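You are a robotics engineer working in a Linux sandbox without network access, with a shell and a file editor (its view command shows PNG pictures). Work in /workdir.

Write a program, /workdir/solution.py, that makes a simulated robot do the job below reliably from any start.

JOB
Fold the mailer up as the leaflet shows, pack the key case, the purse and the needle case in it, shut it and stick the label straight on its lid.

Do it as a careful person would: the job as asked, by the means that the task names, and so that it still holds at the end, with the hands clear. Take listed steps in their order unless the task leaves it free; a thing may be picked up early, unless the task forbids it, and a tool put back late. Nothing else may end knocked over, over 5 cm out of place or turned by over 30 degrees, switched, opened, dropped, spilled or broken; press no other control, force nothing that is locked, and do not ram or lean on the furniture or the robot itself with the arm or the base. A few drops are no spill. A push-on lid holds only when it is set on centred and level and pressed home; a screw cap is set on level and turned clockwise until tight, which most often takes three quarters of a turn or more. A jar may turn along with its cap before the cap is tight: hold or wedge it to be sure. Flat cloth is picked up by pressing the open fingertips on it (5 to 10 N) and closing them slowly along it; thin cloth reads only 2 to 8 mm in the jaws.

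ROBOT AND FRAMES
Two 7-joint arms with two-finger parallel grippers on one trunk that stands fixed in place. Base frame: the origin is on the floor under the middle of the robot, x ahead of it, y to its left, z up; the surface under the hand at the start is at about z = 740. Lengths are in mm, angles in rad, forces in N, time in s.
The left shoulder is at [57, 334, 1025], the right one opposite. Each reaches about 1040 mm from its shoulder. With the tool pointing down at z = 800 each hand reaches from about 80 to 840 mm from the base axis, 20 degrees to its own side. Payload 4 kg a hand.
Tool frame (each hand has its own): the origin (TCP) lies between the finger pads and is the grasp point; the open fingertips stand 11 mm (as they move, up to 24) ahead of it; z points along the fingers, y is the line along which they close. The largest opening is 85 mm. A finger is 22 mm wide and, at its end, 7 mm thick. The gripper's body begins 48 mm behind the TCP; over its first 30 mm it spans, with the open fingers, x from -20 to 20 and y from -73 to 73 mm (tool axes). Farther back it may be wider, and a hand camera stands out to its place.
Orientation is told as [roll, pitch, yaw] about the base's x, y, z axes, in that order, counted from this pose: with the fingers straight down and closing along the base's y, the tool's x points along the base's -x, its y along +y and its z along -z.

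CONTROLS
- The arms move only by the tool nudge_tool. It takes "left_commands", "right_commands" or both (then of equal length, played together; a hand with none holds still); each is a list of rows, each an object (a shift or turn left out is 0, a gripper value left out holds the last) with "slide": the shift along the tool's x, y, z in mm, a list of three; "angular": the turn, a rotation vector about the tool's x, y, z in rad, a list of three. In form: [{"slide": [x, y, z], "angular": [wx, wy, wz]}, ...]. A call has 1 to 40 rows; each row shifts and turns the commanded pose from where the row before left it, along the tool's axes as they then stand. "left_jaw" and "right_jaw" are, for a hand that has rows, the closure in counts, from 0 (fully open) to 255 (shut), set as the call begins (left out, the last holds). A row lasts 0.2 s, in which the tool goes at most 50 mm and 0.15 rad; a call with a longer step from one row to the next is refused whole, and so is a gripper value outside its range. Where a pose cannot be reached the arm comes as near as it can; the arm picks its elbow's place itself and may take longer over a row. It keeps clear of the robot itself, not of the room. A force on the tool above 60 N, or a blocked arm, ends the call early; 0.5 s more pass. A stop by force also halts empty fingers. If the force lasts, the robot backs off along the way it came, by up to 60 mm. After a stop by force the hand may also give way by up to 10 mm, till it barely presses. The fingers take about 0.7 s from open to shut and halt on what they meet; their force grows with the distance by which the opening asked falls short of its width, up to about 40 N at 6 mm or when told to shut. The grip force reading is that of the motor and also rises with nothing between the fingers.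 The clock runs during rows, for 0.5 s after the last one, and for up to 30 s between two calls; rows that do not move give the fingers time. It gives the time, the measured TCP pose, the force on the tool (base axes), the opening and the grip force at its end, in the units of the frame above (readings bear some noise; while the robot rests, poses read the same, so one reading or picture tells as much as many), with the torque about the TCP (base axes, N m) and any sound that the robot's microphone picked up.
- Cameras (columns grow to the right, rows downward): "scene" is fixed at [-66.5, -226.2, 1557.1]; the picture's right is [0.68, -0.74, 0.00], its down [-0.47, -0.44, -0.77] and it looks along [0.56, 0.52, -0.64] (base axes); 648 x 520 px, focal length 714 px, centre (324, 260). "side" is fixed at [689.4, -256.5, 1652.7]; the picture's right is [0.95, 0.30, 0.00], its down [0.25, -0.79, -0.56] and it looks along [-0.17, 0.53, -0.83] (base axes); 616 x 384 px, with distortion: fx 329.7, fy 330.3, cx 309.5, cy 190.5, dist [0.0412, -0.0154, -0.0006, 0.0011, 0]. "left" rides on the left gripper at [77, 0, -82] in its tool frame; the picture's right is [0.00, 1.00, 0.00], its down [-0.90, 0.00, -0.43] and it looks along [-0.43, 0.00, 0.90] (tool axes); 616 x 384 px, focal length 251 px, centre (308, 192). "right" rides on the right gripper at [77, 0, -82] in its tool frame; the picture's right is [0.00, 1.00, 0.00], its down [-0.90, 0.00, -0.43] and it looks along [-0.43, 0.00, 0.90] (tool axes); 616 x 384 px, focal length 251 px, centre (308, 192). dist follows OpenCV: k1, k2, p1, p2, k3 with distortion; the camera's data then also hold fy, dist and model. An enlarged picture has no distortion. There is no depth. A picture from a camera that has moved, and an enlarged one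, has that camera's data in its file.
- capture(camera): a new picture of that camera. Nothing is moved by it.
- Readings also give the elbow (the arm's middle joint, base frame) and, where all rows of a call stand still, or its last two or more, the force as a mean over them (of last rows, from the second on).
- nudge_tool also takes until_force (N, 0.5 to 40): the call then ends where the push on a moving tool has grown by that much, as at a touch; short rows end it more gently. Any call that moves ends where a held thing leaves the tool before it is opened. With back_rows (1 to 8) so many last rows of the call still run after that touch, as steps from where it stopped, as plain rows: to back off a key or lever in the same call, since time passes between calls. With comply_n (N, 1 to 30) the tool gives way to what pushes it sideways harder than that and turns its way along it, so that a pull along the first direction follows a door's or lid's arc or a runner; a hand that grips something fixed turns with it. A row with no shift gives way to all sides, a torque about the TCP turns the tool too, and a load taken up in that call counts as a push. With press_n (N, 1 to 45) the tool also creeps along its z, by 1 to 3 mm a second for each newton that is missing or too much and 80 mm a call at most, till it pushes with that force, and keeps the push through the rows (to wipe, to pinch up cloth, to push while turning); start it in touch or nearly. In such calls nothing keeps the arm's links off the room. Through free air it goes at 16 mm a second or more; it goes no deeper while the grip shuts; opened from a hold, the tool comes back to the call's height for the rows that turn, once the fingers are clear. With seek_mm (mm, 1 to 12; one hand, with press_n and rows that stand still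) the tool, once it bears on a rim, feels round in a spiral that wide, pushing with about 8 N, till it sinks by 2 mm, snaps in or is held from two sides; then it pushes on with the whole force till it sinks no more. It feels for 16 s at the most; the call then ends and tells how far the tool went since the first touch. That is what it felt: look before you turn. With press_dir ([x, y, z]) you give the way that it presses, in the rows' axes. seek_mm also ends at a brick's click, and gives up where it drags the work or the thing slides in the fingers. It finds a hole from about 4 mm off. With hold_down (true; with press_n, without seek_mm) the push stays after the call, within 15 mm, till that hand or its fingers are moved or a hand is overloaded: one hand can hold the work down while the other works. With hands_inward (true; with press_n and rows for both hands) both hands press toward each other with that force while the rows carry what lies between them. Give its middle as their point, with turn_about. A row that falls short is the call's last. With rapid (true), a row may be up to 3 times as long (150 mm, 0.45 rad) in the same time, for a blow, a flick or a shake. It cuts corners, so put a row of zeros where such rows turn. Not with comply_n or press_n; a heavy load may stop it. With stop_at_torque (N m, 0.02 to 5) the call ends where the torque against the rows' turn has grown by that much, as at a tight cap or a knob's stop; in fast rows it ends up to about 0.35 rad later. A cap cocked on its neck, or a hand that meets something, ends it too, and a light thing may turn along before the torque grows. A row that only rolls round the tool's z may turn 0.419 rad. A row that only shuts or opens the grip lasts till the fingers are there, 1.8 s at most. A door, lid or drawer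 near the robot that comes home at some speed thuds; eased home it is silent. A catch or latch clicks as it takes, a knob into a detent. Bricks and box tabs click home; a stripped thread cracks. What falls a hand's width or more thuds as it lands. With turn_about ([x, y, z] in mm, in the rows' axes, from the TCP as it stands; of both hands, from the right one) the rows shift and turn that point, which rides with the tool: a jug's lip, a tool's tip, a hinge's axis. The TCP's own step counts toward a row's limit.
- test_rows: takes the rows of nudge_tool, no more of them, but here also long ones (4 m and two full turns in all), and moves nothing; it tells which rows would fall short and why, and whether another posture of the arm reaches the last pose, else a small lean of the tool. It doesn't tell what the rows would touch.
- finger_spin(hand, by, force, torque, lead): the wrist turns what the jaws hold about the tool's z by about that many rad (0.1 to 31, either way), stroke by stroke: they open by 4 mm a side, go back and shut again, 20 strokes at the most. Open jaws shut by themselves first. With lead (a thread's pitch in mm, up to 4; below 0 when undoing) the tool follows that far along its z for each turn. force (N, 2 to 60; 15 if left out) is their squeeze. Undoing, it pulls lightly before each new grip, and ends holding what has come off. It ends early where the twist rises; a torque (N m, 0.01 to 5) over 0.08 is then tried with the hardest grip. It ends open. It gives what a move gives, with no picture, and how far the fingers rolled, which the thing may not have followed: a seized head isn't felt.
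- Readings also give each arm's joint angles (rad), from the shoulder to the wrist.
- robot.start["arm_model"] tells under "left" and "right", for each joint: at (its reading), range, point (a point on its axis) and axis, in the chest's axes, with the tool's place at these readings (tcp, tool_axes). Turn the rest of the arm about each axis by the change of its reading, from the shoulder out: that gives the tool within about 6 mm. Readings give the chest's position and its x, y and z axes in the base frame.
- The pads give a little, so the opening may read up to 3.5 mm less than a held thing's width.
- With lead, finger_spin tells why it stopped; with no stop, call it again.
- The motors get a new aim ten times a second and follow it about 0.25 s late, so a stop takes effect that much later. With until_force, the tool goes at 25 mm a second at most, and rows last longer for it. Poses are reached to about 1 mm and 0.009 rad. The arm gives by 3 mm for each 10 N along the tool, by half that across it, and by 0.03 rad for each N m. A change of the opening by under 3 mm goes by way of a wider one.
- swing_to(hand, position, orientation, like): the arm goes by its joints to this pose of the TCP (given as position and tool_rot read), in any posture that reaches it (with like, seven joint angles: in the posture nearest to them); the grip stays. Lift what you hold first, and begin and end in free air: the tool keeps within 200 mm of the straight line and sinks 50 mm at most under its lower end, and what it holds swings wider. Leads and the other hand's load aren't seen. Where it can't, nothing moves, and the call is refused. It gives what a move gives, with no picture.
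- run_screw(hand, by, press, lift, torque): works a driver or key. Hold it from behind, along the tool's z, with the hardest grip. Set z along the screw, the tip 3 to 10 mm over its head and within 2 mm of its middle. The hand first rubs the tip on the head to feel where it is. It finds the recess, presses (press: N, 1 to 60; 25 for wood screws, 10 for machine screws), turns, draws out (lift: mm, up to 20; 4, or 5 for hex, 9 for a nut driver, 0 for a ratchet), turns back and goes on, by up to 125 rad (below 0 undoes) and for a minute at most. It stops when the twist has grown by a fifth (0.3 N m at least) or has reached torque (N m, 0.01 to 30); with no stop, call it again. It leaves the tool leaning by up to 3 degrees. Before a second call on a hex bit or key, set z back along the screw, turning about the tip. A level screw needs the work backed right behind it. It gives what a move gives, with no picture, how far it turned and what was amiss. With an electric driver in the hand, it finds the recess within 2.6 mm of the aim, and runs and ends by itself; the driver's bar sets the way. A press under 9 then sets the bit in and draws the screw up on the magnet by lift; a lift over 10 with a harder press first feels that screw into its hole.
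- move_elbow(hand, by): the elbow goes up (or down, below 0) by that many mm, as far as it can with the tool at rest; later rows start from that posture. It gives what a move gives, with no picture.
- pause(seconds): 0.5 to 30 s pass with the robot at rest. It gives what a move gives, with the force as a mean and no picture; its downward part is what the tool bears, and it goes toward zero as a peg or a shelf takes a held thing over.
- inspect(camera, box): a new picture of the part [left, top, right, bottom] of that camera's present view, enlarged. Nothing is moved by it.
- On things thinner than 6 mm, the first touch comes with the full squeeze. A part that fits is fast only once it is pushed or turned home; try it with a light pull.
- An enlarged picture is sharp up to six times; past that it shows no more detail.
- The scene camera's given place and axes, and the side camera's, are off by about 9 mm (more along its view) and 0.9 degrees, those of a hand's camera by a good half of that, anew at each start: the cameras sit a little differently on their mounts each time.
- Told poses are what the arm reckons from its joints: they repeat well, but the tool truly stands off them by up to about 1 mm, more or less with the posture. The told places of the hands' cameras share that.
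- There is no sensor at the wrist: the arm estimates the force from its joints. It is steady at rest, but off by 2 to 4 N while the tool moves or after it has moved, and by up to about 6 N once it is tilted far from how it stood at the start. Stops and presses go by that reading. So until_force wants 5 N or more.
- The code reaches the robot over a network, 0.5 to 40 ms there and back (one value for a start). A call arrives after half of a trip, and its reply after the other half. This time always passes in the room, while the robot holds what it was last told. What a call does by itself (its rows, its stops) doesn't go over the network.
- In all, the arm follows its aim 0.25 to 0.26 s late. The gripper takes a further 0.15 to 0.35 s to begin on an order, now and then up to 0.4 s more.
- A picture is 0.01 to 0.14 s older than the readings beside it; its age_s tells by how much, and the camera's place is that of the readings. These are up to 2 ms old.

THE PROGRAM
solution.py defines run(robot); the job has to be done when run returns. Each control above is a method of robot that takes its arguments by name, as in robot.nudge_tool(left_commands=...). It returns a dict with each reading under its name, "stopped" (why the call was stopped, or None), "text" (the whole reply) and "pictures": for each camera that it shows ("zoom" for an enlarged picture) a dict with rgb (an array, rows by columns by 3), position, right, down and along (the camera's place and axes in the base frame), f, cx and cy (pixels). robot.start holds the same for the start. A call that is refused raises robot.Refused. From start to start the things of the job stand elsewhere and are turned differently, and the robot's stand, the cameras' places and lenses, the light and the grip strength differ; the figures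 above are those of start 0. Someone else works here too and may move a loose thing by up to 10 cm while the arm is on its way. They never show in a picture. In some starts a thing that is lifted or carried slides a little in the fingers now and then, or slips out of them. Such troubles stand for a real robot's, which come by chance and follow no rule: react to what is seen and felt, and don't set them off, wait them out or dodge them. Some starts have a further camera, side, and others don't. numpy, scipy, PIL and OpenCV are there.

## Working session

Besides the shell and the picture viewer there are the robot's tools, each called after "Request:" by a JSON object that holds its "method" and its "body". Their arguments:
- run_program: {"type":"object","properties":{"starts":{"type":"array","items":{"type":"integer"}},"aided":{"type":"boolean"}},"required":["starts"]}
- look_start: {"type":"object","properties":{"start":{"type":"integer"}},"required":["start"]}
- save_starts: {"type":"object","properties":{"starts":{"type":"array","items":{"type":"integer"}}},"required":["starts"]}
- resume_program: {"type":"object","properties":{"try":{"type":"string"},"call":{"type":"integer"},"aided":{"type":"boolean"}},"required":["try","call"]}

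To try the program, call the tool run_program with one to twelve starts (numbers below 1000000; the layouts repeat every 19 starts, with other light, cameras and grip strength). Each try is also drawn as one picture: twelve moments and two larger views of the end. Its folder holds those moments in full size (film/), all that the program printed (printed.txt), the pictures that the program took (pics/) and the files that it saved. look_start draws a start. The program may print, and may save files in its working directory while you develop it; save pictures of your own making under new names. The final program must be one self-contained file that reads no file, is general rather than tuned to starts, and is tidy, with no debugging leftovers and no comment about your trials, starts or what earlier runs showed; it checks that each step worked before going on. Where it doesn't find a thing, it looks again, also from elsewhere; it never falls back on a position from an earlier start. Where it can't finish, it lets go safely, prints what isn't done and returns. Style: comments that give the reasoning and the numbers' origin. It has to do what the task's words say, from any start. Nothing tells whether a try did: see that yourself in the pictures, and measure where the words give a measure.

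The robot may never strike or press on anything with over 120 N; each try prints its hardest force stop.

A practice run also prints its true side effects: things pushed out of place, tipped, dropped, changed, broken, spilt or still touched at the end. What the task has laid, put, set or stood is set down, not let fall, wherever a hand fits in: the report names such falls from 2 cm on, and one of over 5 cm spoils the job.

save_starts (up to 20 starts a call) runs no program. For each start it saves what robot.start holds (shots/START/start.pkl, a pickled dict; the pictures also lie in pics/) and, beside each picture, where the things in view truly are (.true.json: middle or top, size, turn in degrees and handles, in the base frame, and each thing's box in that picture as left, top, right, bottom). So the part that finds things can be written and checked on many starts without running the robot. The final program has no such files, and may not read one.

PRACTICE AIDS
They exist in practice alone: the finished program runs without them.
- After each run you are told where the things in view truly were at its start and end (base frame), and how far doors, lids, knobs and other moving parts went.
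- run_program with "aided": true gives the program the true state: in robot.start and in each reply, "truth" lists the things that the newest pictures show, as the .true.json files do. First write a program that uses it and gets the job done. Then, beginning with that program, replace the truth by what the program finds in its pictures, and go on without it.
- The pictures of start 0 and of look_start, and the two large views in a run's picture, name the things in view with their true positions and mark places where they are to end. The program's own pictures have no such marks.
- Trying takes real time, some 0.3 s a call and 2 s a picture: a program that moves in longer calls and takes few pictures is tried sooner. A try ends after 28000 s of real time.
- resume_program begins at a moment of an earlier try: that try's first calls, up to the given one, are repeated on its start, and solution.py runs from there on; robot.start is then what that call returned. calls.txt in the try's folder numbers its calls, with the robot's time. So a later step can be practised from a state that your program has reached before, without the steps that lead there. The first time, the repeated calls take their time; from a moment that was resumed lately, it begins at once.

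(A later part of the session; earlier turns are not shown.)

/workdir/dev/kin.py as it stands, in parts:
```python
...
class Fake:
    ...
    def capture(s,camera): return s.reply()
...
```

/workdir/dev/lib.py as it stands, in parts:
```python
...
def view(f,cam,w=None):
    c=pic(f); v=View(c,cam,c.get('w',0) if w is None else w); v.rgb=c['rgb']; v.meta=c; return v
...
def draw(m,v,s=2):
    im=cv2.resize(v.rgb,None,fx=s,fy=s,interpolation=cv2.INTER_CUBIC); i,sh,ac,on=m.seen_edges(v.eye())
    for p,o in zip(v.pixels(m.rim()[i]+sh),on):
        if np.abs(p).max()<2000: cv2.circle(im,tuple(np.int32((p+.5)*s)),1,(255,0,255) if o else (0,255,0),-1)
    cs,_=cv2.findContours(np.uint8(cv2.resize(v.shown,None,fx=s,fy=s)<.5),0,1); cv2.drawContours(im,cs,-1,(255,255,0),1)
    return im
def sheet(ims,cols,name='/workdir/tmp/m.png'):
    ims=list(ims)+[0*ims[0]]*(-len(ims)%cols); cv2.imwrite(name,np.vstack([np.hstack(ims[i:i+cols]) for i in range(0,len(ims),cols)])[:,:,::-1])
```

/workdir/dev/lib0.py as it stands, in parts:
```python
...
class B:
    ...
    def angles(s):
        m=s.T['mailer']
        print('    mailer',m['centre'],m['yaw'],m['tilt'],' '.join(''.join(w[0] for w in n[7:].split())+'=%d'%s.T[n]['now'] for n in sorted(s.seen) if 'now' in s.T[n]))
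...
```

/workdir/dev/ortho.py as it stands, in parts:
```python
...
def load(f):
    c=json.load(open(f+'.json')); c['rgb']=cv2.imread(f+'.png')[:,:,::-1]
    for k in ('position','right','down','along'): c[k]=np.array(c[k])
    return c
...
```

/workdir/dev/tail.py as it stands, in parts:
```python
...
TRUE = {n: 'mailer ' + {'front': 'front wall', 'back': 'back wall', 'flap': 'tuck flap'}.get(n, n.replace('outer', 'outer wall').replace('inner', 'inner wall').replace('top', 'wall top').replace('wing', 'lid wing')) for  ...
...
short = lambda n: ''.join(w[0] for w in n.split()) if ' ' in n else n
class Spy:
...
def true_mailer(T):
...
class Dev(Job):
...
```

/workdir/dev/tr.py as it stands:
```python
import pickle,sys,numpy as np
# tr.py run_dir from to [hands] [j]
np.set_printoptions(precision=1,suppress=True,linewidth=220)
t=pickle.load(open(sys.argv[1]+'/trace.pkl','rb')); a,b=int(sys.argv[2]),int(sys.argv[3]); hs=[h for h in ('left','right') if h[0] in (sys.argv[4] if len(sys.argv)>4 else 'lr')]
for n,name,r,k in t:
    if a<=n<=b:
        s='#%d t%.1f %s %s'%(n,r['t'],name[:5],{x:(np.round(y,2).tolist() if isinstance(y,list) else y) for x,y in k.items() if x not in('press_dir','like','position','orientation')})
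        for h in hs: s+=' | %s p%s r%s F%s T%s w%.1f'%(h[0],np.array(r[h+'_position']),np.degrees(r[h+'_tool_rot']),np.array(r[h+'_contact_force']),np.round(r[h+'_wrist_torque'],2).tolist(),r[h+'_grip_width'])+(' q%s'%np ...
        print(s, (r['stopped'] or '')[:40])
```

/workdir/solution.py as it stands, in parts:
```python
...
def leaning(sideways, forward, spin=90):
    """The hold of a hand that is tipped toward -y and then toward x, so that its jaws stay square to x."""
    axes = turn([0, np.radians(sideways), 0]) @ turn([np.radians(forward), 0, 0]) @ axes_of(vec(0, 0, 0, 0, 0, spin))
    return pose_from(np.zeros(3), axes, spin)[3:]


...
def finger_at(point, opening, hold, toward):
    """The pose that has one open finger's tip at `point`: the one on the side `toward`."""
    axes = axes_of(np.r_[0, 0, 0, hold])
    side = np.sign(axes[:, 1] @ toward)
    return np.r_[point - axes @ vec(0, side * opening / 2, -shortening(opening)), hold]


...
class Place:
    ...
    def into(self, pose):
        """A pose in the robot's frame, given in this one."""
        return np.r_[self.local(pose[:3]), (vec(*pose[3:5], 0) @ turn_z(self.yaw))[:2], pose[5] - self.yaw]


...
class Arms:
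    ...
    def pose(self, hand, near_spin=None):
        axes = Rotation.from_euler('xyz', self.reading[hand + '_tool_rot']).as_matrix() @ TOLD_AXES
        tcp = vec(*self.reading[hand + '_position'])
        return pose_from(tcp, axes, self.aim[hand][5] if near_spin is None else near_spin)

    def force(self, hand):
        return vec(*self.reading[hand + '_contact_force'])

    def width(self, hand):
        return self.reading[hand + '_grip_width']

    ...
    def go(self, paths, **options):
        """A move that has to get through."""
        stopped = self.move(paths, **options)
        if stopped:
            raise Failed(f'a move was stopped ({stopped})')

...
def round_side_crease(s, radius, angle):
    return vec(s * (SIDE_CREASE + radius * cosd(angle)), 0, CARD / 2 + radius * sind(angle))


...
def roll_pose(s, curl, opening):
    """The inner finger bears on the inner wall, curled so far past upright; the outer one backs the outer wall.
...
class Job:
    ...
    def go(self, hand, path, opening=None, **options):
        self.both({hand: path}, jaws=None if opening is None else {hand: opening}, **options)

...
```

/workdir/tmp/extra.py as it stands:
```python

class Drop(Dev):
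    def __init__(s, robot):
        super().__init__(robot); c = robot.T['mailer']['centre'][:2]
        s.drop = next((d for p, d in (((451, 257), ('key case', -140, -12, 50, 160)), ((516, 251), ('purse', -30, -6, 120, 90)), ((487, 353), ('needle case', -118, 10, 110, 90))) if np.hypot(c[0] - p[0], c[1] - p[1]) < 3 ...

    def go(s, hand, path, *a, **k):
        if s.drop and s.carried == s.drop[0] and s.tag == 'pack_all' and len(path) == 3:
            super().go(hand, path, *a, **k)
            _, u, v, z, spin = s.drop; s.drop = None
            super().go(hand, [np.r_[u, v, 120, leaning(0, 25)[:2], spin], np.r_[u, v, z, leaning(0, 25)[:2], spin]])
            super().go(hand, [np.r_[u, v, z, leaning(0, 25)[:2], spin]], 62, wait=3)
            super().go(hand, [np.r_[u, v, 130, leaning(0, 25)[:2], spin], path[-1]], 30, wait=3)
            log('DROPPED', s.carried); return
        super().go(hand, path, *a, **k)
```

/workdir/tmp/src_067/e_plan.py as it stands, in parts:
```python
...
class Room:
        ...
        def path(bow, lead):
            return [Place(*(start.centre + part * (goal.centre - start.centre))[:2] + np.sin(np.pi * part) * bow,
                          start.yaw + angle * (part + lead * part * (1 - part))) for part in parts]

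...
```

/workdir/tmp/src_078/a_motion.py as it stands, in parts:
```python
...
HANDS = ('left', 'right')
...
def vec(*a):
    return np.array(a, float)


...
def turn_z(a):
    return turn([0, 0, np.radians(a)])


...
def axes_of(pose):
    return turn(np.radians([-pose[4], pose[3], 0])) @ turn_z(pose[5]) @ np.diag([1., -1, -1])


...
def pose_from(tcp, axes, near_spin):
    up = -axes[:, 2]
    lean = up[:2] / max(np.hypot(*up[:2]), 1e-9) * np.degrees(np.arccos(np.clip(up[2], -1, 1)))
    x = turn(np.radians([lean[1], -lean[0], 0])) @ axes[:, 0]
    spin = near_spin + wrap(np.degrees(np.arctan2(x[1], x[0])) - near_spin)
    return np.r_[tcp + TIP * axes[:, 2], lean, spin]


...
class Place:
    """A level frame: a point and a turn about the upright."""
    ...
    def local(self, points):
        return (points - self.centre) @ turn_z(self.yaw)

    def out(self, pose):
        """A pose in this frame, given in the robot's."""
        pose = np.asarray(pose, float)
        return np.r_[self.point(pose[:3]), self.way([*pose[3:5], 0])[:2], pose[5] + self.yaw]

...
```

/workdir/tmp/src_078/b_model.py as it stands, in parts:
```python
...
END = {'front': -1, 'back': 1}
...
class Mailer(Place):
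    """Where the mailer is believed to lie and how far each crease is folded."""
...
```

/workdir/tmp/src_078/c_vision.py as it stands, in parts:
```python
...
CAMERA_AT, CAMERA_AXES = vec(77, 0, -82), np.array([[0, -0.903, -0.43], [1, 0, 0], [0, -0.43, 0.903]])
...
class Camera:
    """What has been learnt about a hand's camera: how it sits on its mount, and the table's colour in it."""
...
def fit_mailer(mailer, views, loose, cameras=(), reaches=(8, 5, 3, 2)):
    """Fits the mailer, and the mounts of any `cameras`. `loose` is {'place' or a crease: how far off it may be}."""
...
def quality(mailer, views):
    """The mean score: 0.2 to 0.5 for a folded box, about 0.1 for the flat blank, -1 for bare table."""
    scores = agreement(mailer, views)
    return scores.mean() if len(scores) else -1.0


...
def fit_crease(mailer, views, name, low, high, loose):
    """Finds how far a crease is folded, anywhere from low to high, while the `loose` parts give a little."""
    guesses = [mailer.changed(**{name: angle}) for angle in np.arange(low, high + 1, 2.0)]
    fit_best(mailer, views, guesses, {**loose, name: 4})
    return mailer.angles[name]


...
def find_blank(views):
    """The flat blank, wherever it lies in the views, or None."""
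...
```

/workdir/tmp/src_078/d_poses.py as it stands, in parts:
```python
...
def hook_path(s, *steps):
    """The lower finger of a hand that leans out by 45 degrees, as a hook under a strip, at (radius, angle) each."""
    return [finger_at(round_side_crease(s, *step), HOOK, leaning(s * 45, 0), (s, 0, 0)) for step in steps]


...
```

View /workdir/tmp/m2.png

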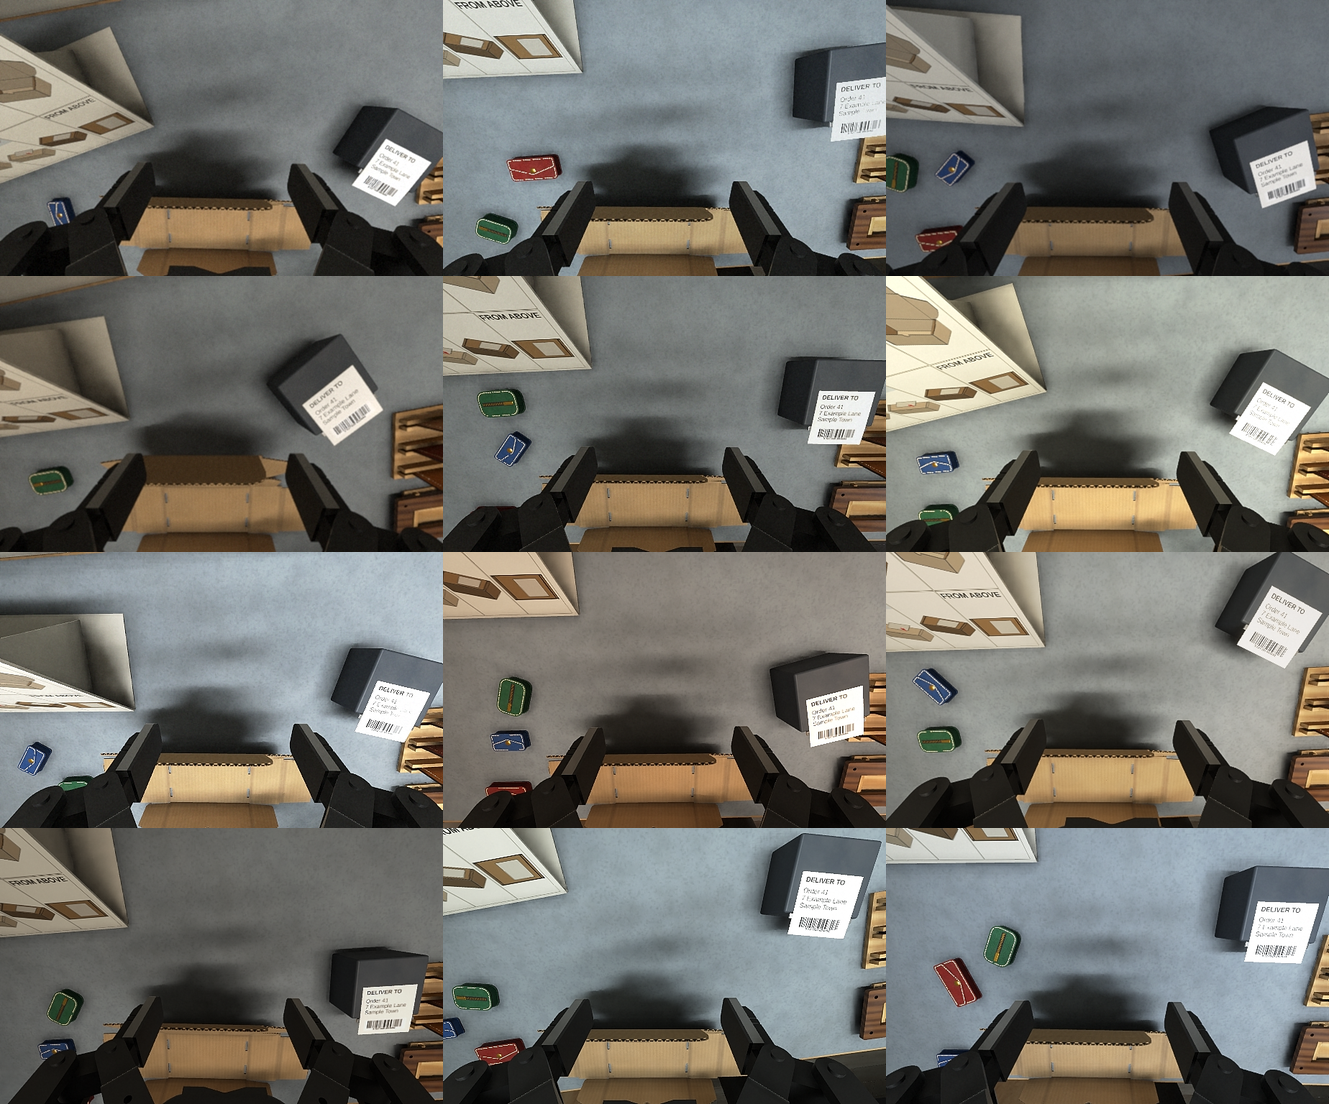

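```bash
cd /workdir; python - <<'E'
import re
for s in range(100,112):
    L=[l.split() for l in open(f'/workdir/runs/078_start{s}/calls.txt') if l[0].isdigit()]
    T=[(int(l[0]),float(l[1]),l[3]) for l in L]
    i=[i for i in range(1,len(T)) if T[i][2]=='pause' and 6.3<T[i][1]-T[i-1][1]<6.8][0]
    c=[a for a in range(i) if T[a][2]=='capture'][-1]; d=[a for a in range(i,len(T)) if T[a][2]=='capture'][0]
    print(s,T[c][0],' '.join('%s%.1f'%({'nudge_tool':'','pause':'p','capture':'c','move_elbow':'e','swing_to':'S'}[T[a][2]],T[a][1]-T[a-1][1]) for a in range(c,d+1)))
E
grep -n "left the tool" runs/076_start9[0-3]/log.txt | cut -c1-140 | head -30; python dev/tr.py runs/076_start90 140 166 l | cut -c1-220
```

```text
100 116 c0.0 2.1 1.9 2.5 4.3 2.0 1.3 1.4 1.9 0.8 1.1 e1.0 1.1 e1.9 1.4 e2.3 2.4 1.4 7.5 p6.5 2.5 2.8 2.1 1.9 1.3 1.5 p1.0 c0.0
101 122 c0.0 2.1 1.7 2.5 4.3 1.9 1.3 2.1 1.9 0.8 1.0 e1.4 1.4 e1.8 1.3 e2.6 2.5 1.3 7.5 p6.5 2.5 2.8 2.1 1.9 1.3 1.3 p1.0 c0.0
102 134 c0.0 2.9 1.7 2.5 4.3 1.9 1.3 1.5 1.9 1.0 e1.1 0.8 e1.6 1.0 e1.7 1.3 e2.4 2.4 1.3 7.5 p6.5 2.5 2.3 2.1 2.1 1.3 1.4 p1.0 c0.0
103 124 c0.1 2.0 1.9 2.5 4.4 1.9 1.3 2.1 1.9 0.8 1.1 e1.4 1.1 e1.9 1.3 e2.5 2.4 1.3 7.7 p6.5 2.5 2.4 2.3 1.9 2.1 1.3 p1.0 c0.0
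104 105 c0.0 2.2 2.5 2.5 4.4 1.9 1.3 1.5 2.0 0.8 1.1 e1.3 1.1 e1.9 1.4 e2.6 2.4 1.4 7.5 p6.5 2.5 3.0 2.9 1.9 1.3 1.3 p1.0 c0.1
105 112 c0.0 2.2 1.8 2.5 4.3 1.9 1.3 1.5 1.9 0.8 1.0 e1.0 1.1 e1.8 1.5 e2.7 2.4 1.3 7.5 p6.5 2.5 3.1 2.2 1.9 1.3 1.3 p1.0 c0.0
106 134 c0.0 2.1 1.7 2.5 4.3 1.9 1.3 1.5 1.9 1.0 e1.1 0.8 e1.5 1.1 e1.7 1.4 e2.5 2.4 1.3 7.6 p6.5 2.5 2.7 2.1 1.9 1.3 1.3 p1.0 c0.0
107 126 c0.0 2.0 1.8 2.5 4.3 1.9 1.3 1.5 2.1 0.7 1.1 e1.5 1.1 e2.0 1.4 e2.4 2.4 1.3 7.7 p6.5 2.5 3.4 2.2 1.9 1.3 1.4 p1.0 c0.0
108 128 c0.0 2.0 1.9 2.5 4.3 1.9 1.3 1.5 2.0 0.8 1.0 e1.9 1.1 e1.9 1.3 e2.0 2.4 1.3 7.5 p6.5 2.5 2.6 2.2 2.1 1.3 1.4 p1.0 c0.0
109 127 c0.0 2.2 1.7 2.6 4.3 1.9 1.3 2.1 2.0 0.9 1.0 e1.1 1.8 e2.0 1.4 e2.6 3.2 1.4 7.5 p6.5 2.6 2.7 2.9 1.9 1.4 1.4 p1.1 c0.0
110 123 c0.0 2.4 1.9 2.5 4.4 1.9 1.4 2.0 2.0 1.1 1.0 e1.8 1.6 e1.0 1.4 e2.4 2.4 1.4 7.5 p6.5 2.5 3.2 2.3 1.9 1.4 1.5 p1.0 c0.0
111 106 c0.0 2.1 1.7 2.5 4.4 1.9 1.3 1.4 2.1 1.0 e1.2 1.2 e1.9 0.7 e1.6 1.5 e2.2 2.3 1.3 7.5 p6.6 2.5 2.5 2.1 1.9 1.3 1.3 p1.0 c0.1
runs/076_start90/log.txt:41:  #280 STOP stopped in row 4 (right hand): the held thing left the tool; the commanded pose is now the measured 
runs/076_start90/log.txt:42:  #282 STOP stopped in row 4 (right hand): the held thing left the tool; the commanded pose is now the measured 
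runs/076_start90/log.txt:49:  #340 STOP stopped in row 4 (left hand): the held thing left the tool; the commanded pose is now the measured o
runs/076_start90/log.txt:50:  #344 STOP stopped in row 4 (left hand): the held thing left the tool; the commanded pose is now the measured o
runs/076_start90/log.txt:73:  #507 STOP stopped in row 5 (left hand): the held thing left the tool; the commanded pose is now the measured o
runs/076_start90/log.txt:74:  #511 STOP stopped in row 2 (right hand): the held thing left the tool; the commanded pose is now the measured 
runs/076_start91/log.txt:29:  #164 STOP stopped in row 4 (right hand): the held thing left the tool; the commanded pose is now the measured 
runs/076_start91/log.txt:39:  #264 STOP stopped in row 4 (right hand): the held thing left the tool; the commanded pose is now the measured 
runs/076_start91/log.txt:45:  #321 STOP stopped in row 3 (left hand): the held thing left the tool; the commanded pose is now the measured o
runs/076_start91/log.txt:46:  #323 STOP stopped in row 4 (left hand): the held thing left the tool; the commanded pose is now the measured o
runs/076_start91/log.txt:70:  #485 STOP stopped in row 3 (left hand): the held thing left the tool; the commanded pose is now the measured o
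runs/076_start91/log.txt:71:  #489 STOP stopped in row 3 (right hand): the held thing left the tool; the commanded pose is now the measured 
runs/076_start92/log.txt:35:  #185 STOP stopped in row 4 (right hand): the held thing left the tool; the commanded pose is now the measured 
runs/076_start92/log.txt:46:  #284 STOP stopped in row 4 (right hand): the held thing left the tool; the commanded pose is now the measured 
runs/076_start92/log.txt:47:  #285 STOP stopped in row 1 (right hand): the held thing left the tool; the commanded pose is now the measured 
runs/076_start92/log.txt:48:  #288 STOP stopped in row 4 (right hand): the held thing left the tool; the commanded pose is now the measured 
runs/076_start92/log.txt:54:  #342 STOP stopped in row 4 (left hand): the held thing left the tool; the commanded pose is now the measured o
runs/076_start92/log.txt:55:  #344 STOP stopped in row 4 (left hand): the held thing left the tool; the commanded pose is now the measured o
runs/076_start92/log.txt:78:  #510 STOP stopped in row 6 (left hand): the held thing left the tool; the commanded pose is now the measured o
runs/076_start92/log.txt:79:  #514 STOP stopped in row 3 (right hand): the held thing left the tool; the commanded pose is now the measured 
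runs/076_start93/log.txt:23:  #128 STOP stopped in row 3 (right hand): the held thing left the tool; the commanded pose is now the measured 
runs/076_start93/log.txt:38:  #280 STOP stopped in row 4 (left hand): the held thing left the tool; the commanded pose is now the measured o
runs/076_start93/log.txt:39:  #284 STOP stopped in row 3 (left hand): the held thing left the tool; the commanded pose is now the measured o
runs/076_start93/log.txt:40:  #286 STOP stopped in row 3 (left hand): the held thing left the tool; the commanded pose is now the measured o
runs/076_start93/log.txt:63:  #446 STOP stopped in row 4 (left hand): the held thing left the tool; the commanded pose is now the measured o
runs/076_start93/log.txt:64:  #450 STOP stopped in row 3 (right hand): the held thing left the tool; the commanded pose is now the measured 
#140 t222.9 nudge {'left_jaw': 1} | l p[757.4 271.4 833.7] r[   0.    -0.1 -144.1] F[0.6 0.3 1. ] T[-0.1, 0.32, 0.04] w84.9 
#141 t224.6 nudge {'left_jaw': 1} | l p[749.6 272.2 834. ] r[  0.   0. -95.] F[-0.8 -0.2  0.6] T[0.02, -0.03, 0.08] w84.9 
#142 t227.1 nudge {} | l p[738.7 273.9 758.5] r[ -0.1   0.1 -95. ] F[1.2 0.8 1.7] T[0.05, 0.04, 0.14] w84.9 
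#143 t231.4 nudge {} | l p[710.7 275.6 795. ] r[  0.2   0.1 -95.1] F[ 4.9 -0.8  1.4] T[0.14, 0.21, -0.11] w85.2 
#144 t233.3 nudge {'left_jaw': 255} | l p[722.4 274.7 805.4] r[ -0.9  -0.1 -95. ] F[-4.1 -0.5  6.9] T[0.36, 0.6, 0.12] w3.3 
#145 t234.6 nudge {} | l p[722.4 274.7 805.4] r[ -1.   -0.1 -95. ] F[-5.8  0.1  7.4] T[0.49, 0.55, 0.18] w3.3 
#146 t235.9 nudge {} | l p[724.4 275.  805.2] r[ -0.5  -0.1 -95.1] F[-3.2  0.3  7.7] T[-0.01, 0.28, 0.1] w3.3 
#147 t237.9 nudge {} | l p[724.8 275.  805.2] r[ -0.4  -0.1 -95.2] F[-2.4 -0.1  6.2] T[-0.2, 0.31, 0.07] w2.7 
#148 t238.6 nudge {} | l p[724.8 274.8 805.3] r[ -0.3  -0.1 -95.2] F[-2.2 -0.6  6.5] T[0.09, 0.17, -0.05] w2.7 
#149 t239.7 nudge {} | l p[725.  274.8 805.3] r[ -0.3  -0.1 -95.2] F[-2.1  1.3  5.3] T[0.05, 0.13, 0.08] w2.7 
#150 t241.2 move_ {'hand': 'right', 'by': 300.0} | l p[725.5 275.  805.3] r[ -0.2  -0.1 -95.2] F[-0.5 -0.6  5.8] T[-0.06, 0.24, -0.04] w2.7 
#151 t242.3 nudge {} | l p[725.6 275.  805.3] r[ -0.1  -0.1 -95.2] F[0.5 0.5 6.2] T[-0.14, 0.33, 0.15] w2.7 
#152 t243.9 move_ {'hand': 'right', 'by': 300.0} | l p[725.8 275.1 805.3] r[ -0.1  -0.1 -95.2] F[-0.5 -0.1  5.5] T[-0.18, 0.09, -0.05] w2.7 
#153 t245.4 nudge {} | l p[725.9 275.1 805.3] r[  0.   -0.1 -95.2] F[ 0.  -0.7  5.6] T[0.0, 0.17, -0.07] w2.7 
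#154 t247.7 move_ {'hand': 'right', 'by': 300.0} | l p[726.  274.9 805.3] r[  0.   -0.1 -95.2] F[ 1.1 -1.1  4.3] T[0.16, 0.26, 0.06] w2.7 
#155 t250.1 nudge {'right_jaw': 255} | l p[725.9 274.8 805.3] r[  0.   -0.1 -95.2] F[ 0.5 -1.2  5.8] T[-0.12, 0.3, -0.01] w2.7 
#156 t251.4 nudge {'press_n': 32, 'hold_down': True, 'right_jaw': 255} | l p[726.1 275.  805.3] r[  0.2  -0.1 -95.4] F[1.4 0.6 4.8] T[-0.05, 0.14, -0.01] w2.7 
#157 t258.9 nudge {} | l p[448.7 302.1 975.1] r[ 13.1   0.1 -95.2] F[-1.8  3.7 10.1] T[0.53, 0.01, 0.15] w3.3 
#158 t265.4 pause {'seconds': 6} | l p[448.6 302.4 974.8] r[ 13.    0.1 -95.3] F[-1.3  3.3 10.6] T[0.56, 0.25, 0.12] w3.3 
#159 t268.0 nudge {} | l p[595.5 288.1 985. ] r[  0.4   0.  -95.3] F[0.1 1.2 6. ] T[-0.2, -0.18, 0.01] w3.3 
#160 t270.5 nudge {'left_jaw': 1} | l p[595.4 288.  981.9] r[  0.   -0.2 -95.1] F[-0.7 -0.7  0.6] T[0.04, -0.04, 0.12] w85.2 
#161 t272.6 nudge {} | l p[ 654.5  268.9 1015.7] r[   4.1    3.6 -136.3] F[-1.7  0.3 -1. ] T[-0.19, -0.05, 0.03] w85.2 
#162 t275.3 nudge {} | l p[ 722.9  246.3 1009.9] r[  0.1  12.2 175.1] F[-1.  -0.8 -0.8] T[0.07, -0.02, 0.05] w85.2 
#163 t276.6 nudge {} | l p[ 723.8  246.9 1008.9] r[  0.1  12.2 175.1] F[-0.5 -2.4  0.3] T[0.32, 0.14, 0.13] w85.2 
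#164 t278.1 nudge {} | l p[ 723.8  246.8 1008.9] r[  0.1  12.2 175.1] F[-1.5 -0.9  0.8] T[0.17, -0.06, 0.16] w85.2 
#165 t279.1 pause {'seconds': 0.5} | l p[ 723.8  246.8 1008.9] r[  0.1  12.2 175.1] F[-1.1 -1.2  0.3] T[0.21, -0.01, 0.15] w85.2 
```

```bash
cd /workdir; cat dev/build.sh; cat > dev/belief.py <<'E'
"""Rebuilds the cameras' mounts of an unaided try from its pictures."""
import sys; sys.path.insert(0,'/workdir/dev')
from lib import *
import os, pickle, zlib, base64
def hand_pose(f,spin=0):
    k=json.load(open(f+'.json')); ax=np.array([k[a] for a in ('right','down','along')]).T@CAMERA_AXES.T
    return pose_from(np.array(k['position'])-ax@CAMERA_AT,Rotation.from_matrix(ax).as_matrix(),spin)
def place_from(f,local):
    p=hand_pose(f,local[5]-90); best=None
    for yaw in np.arange(-120,-70,0.02):
        e=np.abs(axes_of(Place(0,0,yaw).out(local))-axes_of(p)).sum()
        if best is None or e<best[0]: best=e,yaw
    yaw=best[1]; return Mailer(*(p[:3]-turn_z(yaw)@local[:3])[:2],yaw)
def cameras(R):
    F=sorted(f[:-4] for f in glob.glob(R+'/pics/*.png') if '/000_' not in f)
    cams={h:Camera() for h in HANDS}; V=lambda f,w: view(f,cams[f.split('_')[-1]],w)
    vs=[V(f,0) for f in F[:4]]; m=find_blank(vs); fit_mailer(m,vs,{'place':20},list(cams.values()))
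    r=[i for i,f in enumerate(F) if f.endswith('right')][2]; cal=F[r-1:r+3]
    m=place_from(cal[0],vec(-125,0,95,0,0,0)); vs=[V(f,85) for f in cal]; fit_mailer(m,vs,{'place':5},list(cams.values()))
    return cams,V,F
E
cat > tmp/b106.py <<'E'
import sys; sys.path.insert(0,'/workdir/dev')
from belief import *
for s in (106,101,103,100,111):
    R=f'runs/078_start{s}'; cams,V,F=cameras(R)
    f=[f for f in F if f.endswith('right')][8]
    m=place_from(f,hook_path(1,(200,20))[0]); print(s,'before',m.centre,m.yaw)
    m.angles.update({'front':87,'back':87,'lid':2,'flap':10,'right inner':25,**{f'{a} {b} ear':87 for a in HANDS for b in END}})
    v=V(f,70); fit_crease(m,[v],'right outer',0,80,{'place':.5,'right inner':10}); print('   after',m.centre,m.yaw,m.angles['right outer'],m.angles['right inner'],quality(m,[v]))
    if s==106: pickle.dump(dict(c=m.centre,yaw=m.yaw,angles=m.angles,cams={h:(c.mount,c.table) for h,c in cams.items()}),open('tmp/b106.pkl','wb')); sheet([draw(m,v)],1)
E
python tmp/b106.py
```

```text
#!/bin/bash
# build.sh final | build.sh 'dev_run arguments' [state file]   (extra code on tmp/extra.py if EXTRA=1)
cd /workdir
if [ "$1" = final ]; then cat src/*.py > solution.py; else
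cat src/*.py dev/tail.py > solution.py
[ -n "$EXTRA" ] && cat tmp/extra.py >> solution.py
if [ -n "$2" ]; then echo "STATE='$(cat $2)'" >> solution.py; else echo "STATE=None" >> solution.py; fi
printf "\ndef run(robot):\n    dev_run(robot, state=STATE, $1)\n" >> solution.py; fi
python -m py_compile solution.py && wc -l solution.py
106 before [465.9 329.9 740. ] -94.44000000000509
   after [466.7 329.8 740. ] -94.39696907485933 35.513925678737245 30.54551423938785 0.1860560819530205
101 before [473.5 302.3 740. ] -94.78000000000502
   after [474.3 302.2 740. ] -94.83655581187996 35.3772462125031 30.591720011196895 0.22137001767708592
103 before [472.9 324.4 740. ] -92.76000000000542
   after [473.5 324.5 740. ] -92.53236487326595 25.98017260694107 39.277382172285385 0.11373881217458152
100 before [469.3 365.1 740. ] -99.52000000000407
   after [469.2 365.2 740. ] -99.26644388700356 34.34055072609001 23.518429928879428 0.25227069278206843
111 before [477.3 309.9 740. ] -90.14000000000594
   after [477.6 309.9 740. ] -90.27223438616441 34.90591790809356 32.69365343598927 0.15131780071940557
```

View /workdir/tmp/m.png

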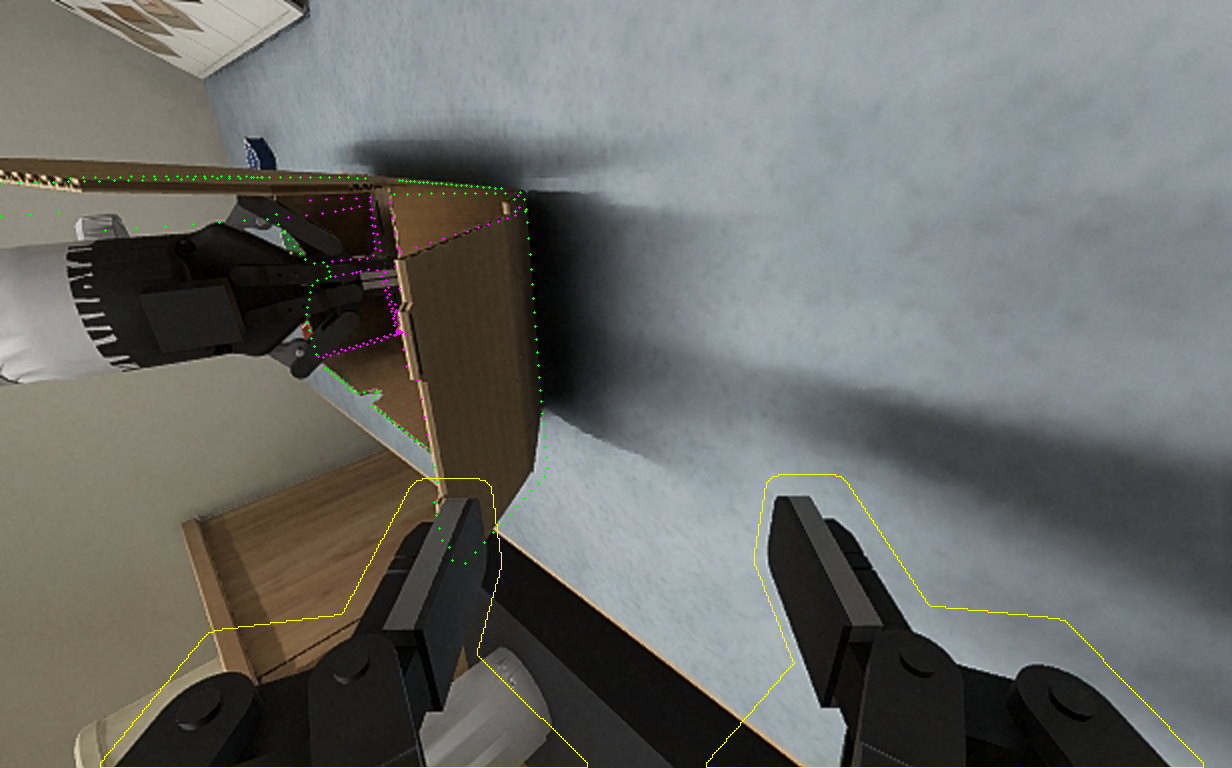

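```bash
cd /workdir; python - <<'E'
import re,glob,os
for s in range(100,112):
    L=[l.split() for l in open(f'/workdir/runs/078_start{s}/calls.txt') if l[0].isdigit()]
    T=[(int(l[0]),float(l[1]),l[3]) for l in L]
    i=[i for i in range(1,len(T)) if T[i][2]=='pause' and 7.3<T[i][1]-T[i-1][1]<7.8][3]
    c=[a for a in range(i,len(T)) if T[a][2]=='capture']
    print(s,T[c[0]][0],' '.join('%s%.1f'%({'nudge_tool':'','pause':'p','capture':'c','move_elbow':'e','swing_to':'S'}[T[a][2]],T[a][1]-T[a-1][1]) for a in range(c[0],min(c[3]+18,len(T)))).replace('p1.0 c0.0','C').replace('p1.0 c0.1','C'))
E
cat > tmp/extra.py <<'E'

import zlib
B106 = pickle.loads(base64.b64decode('@B106@'))
def probe(job, what):
    spy = job.spy; T = {}
    for c in ('scene', 'right', 'left'):
        spy.capture(camera=c); T.update(spy.new)
    t = true_mailer(T); a = job.arms
    print(what, 't%.1f' % spy.t, t and (t.centre[:2], '%.1f' % t.yaw), 'tilt', T.get('mailer', {}).get('tilt'), {short(n): round(T[k]['now']) for n, k in TRUE.items() if k in T and abs(T[k]['now']) > 1})
    for h in HANDS: print('   ', h, t and t.into(a.pose(h)), 'F', t and t.local(t.centre + a.force(h)), 'w', a.width(h), np.round(a.reading[h + '_joint angles'], 2).tolist(), a.reading[h + '_elbow'])
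def run(robot):
    spy = Spy(robot); job = Dev(spy); a = job.arms
    if robot.start['t'] < 300:
        probe(job, 'top'); return
    job.mailer = m = Mailer(*B106['c'][:2], B106['yaw']); m.angles = B106['angles']
    a.aim = {'left': a.pose('left', 90), 'right': a.pose('right', 0)}; job.holder = 'left', 0, 32
    probe(job, 'start')
    side, s, wide = 'right', 1, 55
    def under(radius, angle, lean=50):
        return finger_at(round_side_crease(s, radius, angle), wide, leaning(s * lean, 0), (-s, 0, 0))
    job.go(side, [under(155, min(m.angles[f'{side} outer'] - 6, 27), 45), under(110, 33)], wide); probe(job, 'under')
    job.go(side, [under(105, angle) for angle in (45, 60, 75, 88)], speed=70, loaded=True); probe(job, 'up'); print('aim', m.into(a.aim[side]))
    for curls in ((45, 55), (65, 75), (85, 95), (105, 115), (123, 130)):
        job.go(side, [roll_pose(s, curl, wide) for curl in curls], speed=40, spin_rate=25, loaded=True); probe(job, curls); print('aim', m.into(a.aim[side]))
    for curl, opening in ((141, 42), (153, 30), (168, 18), (180, 12)):
        job.go(side, [roll_pose(s, curl, opening)], opening, speed=12, spin_rate=10, loaded=True, wait=1); probe(job, curl)
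E
python - <<'E'
import base64
s=open('/workdir/tmp/extra.py').read().replace('@B106@',base64.b64encode(open('/workdir/tmp/b106.pkl','rb').read()).decode())
open('/workdir/tmp/extra.py','w').write(s)
E
cat src/*.py dev/tail.py tmp/extra.py > solution.py; python -m py_compile solution.py
```

```text
100 222 c0.1 1.7 1.5 1.3 2.7 1.7 2.1 2.9 1.5 e1.8 1.5 2.5 1.7 1.0 C 2.4 2.1 1.5 3.0 4.3 1.5 C 2.9 2.7 4.9 2.9 e5.1 C 1.5 2.1 4.7 1.3 1.4 1.3 1.6 1.3 1.4 1.9 2.3 1.5 1.9 0.9 1.6 1.3 1.5
101 228 c0.0 1.7 1.5 1.3 2.9 1.7 1.3 2.8 2.6 S8.9 1.8 2.2 0.9 C 2.3 2.1 1.5 2.9 4.3 1.5 C 2.4 2.7 5.6 3.0 e3.3 C 2.0 2.9 4.8 1.4 1.3 2.1 1.7 0.7 1.3 1.3 1.9 2.3 2.0 1.3 1.6 1.3 1.4
102 242 c0.0 1.7 1.7 1.3 3.1 1.7 1.5 2.1 2.3 S9.0 1.7 1.7 0.9 C 2.1 2.1 1.5 2.9 4.3 1.5 C 2.3 2.7 4.9 2.9 e4.5 p1.1 c0.0 1.7 2.1 4.7 1.3 1.3 1.3 2.3 0.7 1.3 0.9 1.3 1.9 2.3 1.7 1.4 1.7 1.3
103 231 c0.0 1.9 1.7 1.3 2.7 1.8 1.3 2.2 1.6 e1.6 1.6 1.7 1.7 1.0 C 2.2 2.1 1.5 2.9 4.4 1.5 C 2.4 2.8 4.9 3.0 e2.4 C 2.4 2.1 4.7 1.3 1.4 2.1 1.3 1.3 2.0 1.5 2.4 1.9 1.7 2.1 1.5 1.5 0.7
104 212 c0.0 2.5 1.6 2.0 2.8 1.7 1.3 2.3 2.5 S8.9 1.7 1.5 0.9 p1.1 c0.0 2.2 2.1 1.5 2.9 4.3 1.6 C 2.3 2.8 4.9 2.9 e2.8 p1.1 c0.0 2.3 2.1 4.7 1.3 1.1 0.9 1.8 1.2 1.3 1.3 1.9 2.0 1.8 1.1 2.0 0.9 2.3
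105 219 c0.0 2.5 1.5 1.5 3.3 2.5 1.3 2.1 2.3 S8.9 1.9 1.5 1.1 C 2.4 2.1 1.5 2.9 4.3 1.5 C 2.3 2.8 4.9 2.9 e3.3 C 1.5 2.2 4.7 1.4 1.4 0.7 2.2 0.7 0.7 1.6 1.3 1.4 1.9 2.3 1.9 1.4 1.7
106 241 c0.0 1.7 1.5 1.3 3.7 2.4 1.3 2.3 2.3 S9.8 2.4 2.3 1.0 C 2.4 2.1 1.5 2.9 4.3 1.5 C 2.3 2.7 4.9 2.9 e3.7 C 1.5 2.9 6.1 1.3 1.3 1.4 1.2 1.3 1.3 1.6 2.3 2.0 1.3 1.9 1.3 1.5 2.8
107 230 c0.0 1.9 1.6 1.4 3.3 2.5 1.3 2.3 2.3 S8.8 1.8 1.7 0.9 C 2.2 2.1 1.5 2.9 4.4 1.5 C 2.3 2.7 4.9 2.9 e2.4 C 1.7 2.1 4.7 1.6 0.7 1.8 2.0 1.6 1.3 1.3 1.9 2.3 1.9 1.0 1.5 1.3 1.2
108 235 c0.0 1.9 1.5 1.3 2.7 1.7 1.3 2.2 2.5 S8.8 1.9 1.5 0.9 C 2.3 2.1 1.5 2.9 4.3 1.5 C 2.3 2.7 4.9 2.9 e2.7 C 2.3 2.8 5.3 1.3 1.3 1.3 1.3 1.3 1.3 1.5 2.3 1.5 1.3 1.1 1.3 1.5 2.8
109 235 c0.0 2.5 2.3 1.5 3.4 2.5 1.3 2.1 2.4 S9.0 1.9 1.6 0.9 C 2.3 2.2 1.5 2.9 4.3 1.6 C 2.4 2.7 4.9 3.0 e3.3 C 1.5 2.1 4.8 1.3 1.3 1.9 1.7 0.8 1.9 2.1 1.3 2.0 2.2 1.5 1.1 2.0 1.4
110 230 c0.0 1.8 1.6 1.5 2.9 1.7 1.4 2.1 1.5 e2.2 1.6 1.7 1.7 1.0 C 2.3 2.1 1.6 2.9 4.3 1.6 C 2.7 2.7 4.9 3.0 e5.2 C 1.5 3.0 4.8 1.3 1.3 1.4 3.0 1.3 1.3 2.0 2.3 1.9 1.5 2.2 1.4 2.1 2.3
111 213 c0.0 1.8 1.5 1.3 2.8 1.7 1.3 2.2 3.4 S8.8 1.1 1.1 1.6 1.7 C 2.2 2.1 1.5 2.9 4.3 1.5 p1.1 c0.0 2.3 2.7 5.7 2.9 e2.3 C 1.5 2.1 4.8 1.3 1.3 1.8 2.4 1.6 1.2 1.3 1.9 2.3 2.0 1.0 1.5 1.4 1.3
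```

Request:
{"method": "resume_program", "body": {"try": "078_start106", "call": 270, "aided": true}}

```text
start 106: the program ran to its end; ended at 511 s after 49 calls; force stops 0; side effects: or box is still touched; or box right side is still touched; or box right inner is still touched; picture: runs/079_start106/film.png
truly, at the start (base frame, mm): mailer middle [419.0, 266.0, 741.0], turned -86.0 degrees; key case middle [367.0, 606.0, 748.0], turned -110.0 degrees; mailer inside top [423.0, 267.0, 743.0], turned -86.0 degrees; purse middle [513.0, 533.0, 749.0], turned 77.0 degrees; needle case middle [553.0, 711.0, 748.0], turned -39.0 degrees; label middle [641.0, -2.0, 815.0], turned -107.0 degrees; mailer right inner wall middle [433.0, 59.0, 741.0], turned to 0.0 degrees (shut 90.0, open 0.0); mailer right wall top middle [430.0, 96.0, 741.0], turned to 0.0 degrees (shut 90.0, open 0.0); mailer right front ear middle [333.0, 138.0, 741.0], turned to -0.0 degrees (shut 90.0, open 0.0); mailer right outer wall middle [428.0, 134.0, 741.0], turned to 0.0 degrees (shut 90.0, open 0.0); mailer left inner wall middle [406.0, 474.0, 741.0], turned to 0.0 degrees (shut 90.0, open 0.0); leather gusset middle [543.0, -153.0, 805.0], turned -90.0 degrees; mailer left wall top middle [409.0, 437.0, 741.0], turned to 0.0 degrees (shut 90.0, open 0.0); pocket wall middle [484.0, -205.0, 805.0], turned -90.0 degrees; mailer right back ear middle [522.0, 150.0, 741.0], turned to 0.0 degrees (shut 90.0, open 0.0); mailer left outer wall middle [411.0, 399.0, 741.0], turned to 0.0 degrees (shut 90.0, open 0.0)
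truly, at the end (base frame, mm): mailer middle [466.0, 329.0, 741.0], turned -95.0 degrees; key case middle [380.0, 663.0, 748.0], turned 90.0 degrees; mailer inside top [470.0, 328.0, 743.0], turned -95.0 degrees; purse middle [470.0, 634.0, 749.0], turned 90.0 degrees; needle case middle [553.0, 711.0, 748.0], turned -39.0 degrees; label middle [641.0, -2.0, 815.0], turned -107.0 degrees; mailer right inner wall middle [458.0, 240.0, 781.0], turned to 124.6 degrees (shut 90.0, open 0.0); mailer right wall top middle [458.0, 234.0, 813.0], turned to 48.8 degrees (shut 90.0, open 0.0); mailer right outer wall middle [458.0, 231.0, 776.0], turned to 90.4 degrees (shut 90.0, open 0.0); mailer right front ear middle [421.0, 238.0, 777.0], turned to 89.9 degrees (shut 90.0, open 0.0); mailer right back ear middle [494.0, 231.0, 777.0], turned to 89.9 degrees (shut 90.0, open 0.0); mailer left front ear middle [439.0, 428.0, 777.0], turned to 86.7 degrees (shut 90.0, open 0.0); mailer left back ear middle [512.0, 421.0, 777.0], turned to 86.9 degrees (shut 90.0, open 0.0); mailer front wall middle [402.0, 335.0, 776.0], turned to 85.2 degrees (shut 90.0, open 0.0); mailer back wall middle [530.0, 323.0, 776.0], turned to 85.3 degrees (shut 90.0, open 0.0); mailer left outer wall middle [478.0, 461.0, 742.0], turned to 0.1 degrees (shut 90.0, open 0.0)
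truly, parts that move: mailer right inner wall turns from 90 (shut) to 0 (open) degrees: 0 at the start, 0 to 137.3 on the way, 124.6 at the end; mailer right wall top turns from 90 (shut) to 0 (open) degrees: 0 at the start, -0.7 to 48.8 on the way, 48.8 at the end; mailer right front ear turns from 90 (shut) to 0 (open) degrees: -0 at the start, -17.3 to 146.9 on the way, 89.9 at the end; mailer right outer wall turns from 90 (shut) to 0 (open) degrees: 0 at the start, -0.1 to 90.5 on the way, 90.4 at the end; mailer left inner wall turns from 90 (shut) to 0 (open) degrees: 0 at the start, -0.1 to 0 on the way, -0.1 at the end; mailer left wall top turns from 90 (shut) to 0 (open) degrees: 0 at the start, -0.1 to 0.1 on the way, 0 at the end; mailer right back ear turns from 90 (shut) to 0 (open) degrees: 0 at the start, -23 to 153 on the way, 89.9 at the end; mailer left outer wall turns from 90 (shut) to 0 (open) degrees: 0 at the start, 0 to 0.4 on the way, 0.1 at the end
180. ] F [-2.1 -3.2 31.5] w 0.0 [-0.47, 0.75, -0.27, 1.9, -0.09, 0.6, -1.15] [310.8, 463.9, 1335.2]
    right [ 72.4   1.8  42.7  16.8 -20.1  87.2] F [-0.4 -0.2  1.1] w 55.6 [0.87, 0.95, -0.35, 1.34, -2.27, -0.62, 1.33] [284.0, -72.1, 1270.8]
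aim [ 72.6   1.7  42.3  16.8 -20.3  86.9]
(123, 130) t503.1 (array([467., 329.]), '-94.7') tilt 0 {'front': 84, 'back': 85, 'lfe': 87, 'lbe': 87, 'ro': 86, 'rt': 12, 'ri': 118, 'rfe': 89, 'rbe': 89}
    left [-39.2  -0.8   4.9 -14.4  -0.2 180. ] F [-2.6 -3.8 31.8] w 0.0 [-0.47, 0.75, -0.27, 1.9, -0.1, 0.6, -1.15] [310.8, 463.9, 1335.2]
    right [ 72.8   2.   26.8  10.3 -19.8  88.5] F [-0.7  0.2 -0.4] w 56.4 [0.92, 1.03, -0.35, 1.18, -2.35, -0.8, 1.45] [283.9, -49.0, 1244.1]
aim [ 72.3   1.7  27.2  10.3 -20.1  88.1]
141 t505.7 (array([466.4, 328.8]), '-95.0') tilt 0 {'front': 85, 'back': 85, 'lfe': 87, 'lbe': 87, 'ro': 89, 'rt': 11, 'ri': 131, 'rfe': 89, 'rbe': 90}
    left [-38.9  -0.7   4.9 -14.4  -0.2 180.2] F [-1.7 -4.9 32.1] w 0.0 [-0.47, 0.75, -0.27, 1.9, -0.1, 0.6, -1.15] [310.8, 463.9, 1335.2]
    right [ 78.9   1.4  27.3   5.8 -19.8  89.8] F [-2.  -1.  -0.8] w 42.8 [0.93, 1.06, -0.37, 1.09, -2.36, -0.93, 1.51] [282.0, -39.1, 1233.1]
153 t507.9 (array([466.4, 328.8]), '-95.0') tilt 0 {'front': 85, 'back': 85, 'lfe': 87, 'lbe': 87, 'ro': 90, 'rt': 14, 'ri': 137, 'rfe': 90, 'rbe': 90}
    left [-38.9  -0.3   5.1 -14.4  -0.2 180.2] F [-0.7 -4.4 32.1] w 0.0 [-0.47, 0.75, -0.27, 1.9, -0.1, 0.6, -1.15] [310.8, 463.9, 1335.2]
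    right [ 84.3   1.1  31.8   1.2 -19.8  90.6] F [-3.3  1.2 -3.1] w 30.0 [0.96, 1.1, -0.38, 0.98, -2.38, -1.08, 1.58] [278.9, -28.0, 1218.9]
168 t509.2 (array([466.4, 328.8]), '-95.0') tilt 0 {'front': 85, 'back': 85, 'lfe': 87, 'lbe': 87, 'ro': 90, 'rt': 33, 'ri': 131, 'rfe': 90, 'rbe': 90}
    left [-38.9  -0.3   5.1 -14.4  -0.2 180.2] F [-1.1 -5.  31.8] w 0.0 [-0.47, 0.75, -0.27, 1.9, -0.1, 0.6, -1.15] [310.8, 463.9, 1335.2]
    right [ 89.3   1.   32.7   0.3 -20.   90.3] F [-3.1 -0.5 -1.1] w 20.4 [0.96, 1.09, -0.38, 0.99, -2.38, -1.09, 1.57] [277.9, -27.8, 1219.7]
180 t510.9 (array([466.4, 328.8]), '-95.0') tilt 0 {'front': 85, 'back': 85, 'lfe': 87, 'lbe': 87, 'ro': 90, 'rt': 49, 'ri': 125, 'rfe': 90, 'rbe': 90}
    left [-38.9  -0.3   5.1 -14.4  -0.2 180.2] F [-0.5 -4.9 32.1] w 0.0 [-0.47, 0.75, -0.27, 1.9, -0.1, 0.6, -1.15] [310.8, 463.9, 1335.2]
    right [ 92.9   1.   32.9   0.5 -20.1  90.4] F [-3.9 -0.3 -2.8] w 13.3 [0.96, 1.08, -0.38, 1.01, -2.38, -1.08, 1.57] [278.9, -30.1, 1223.0]
```

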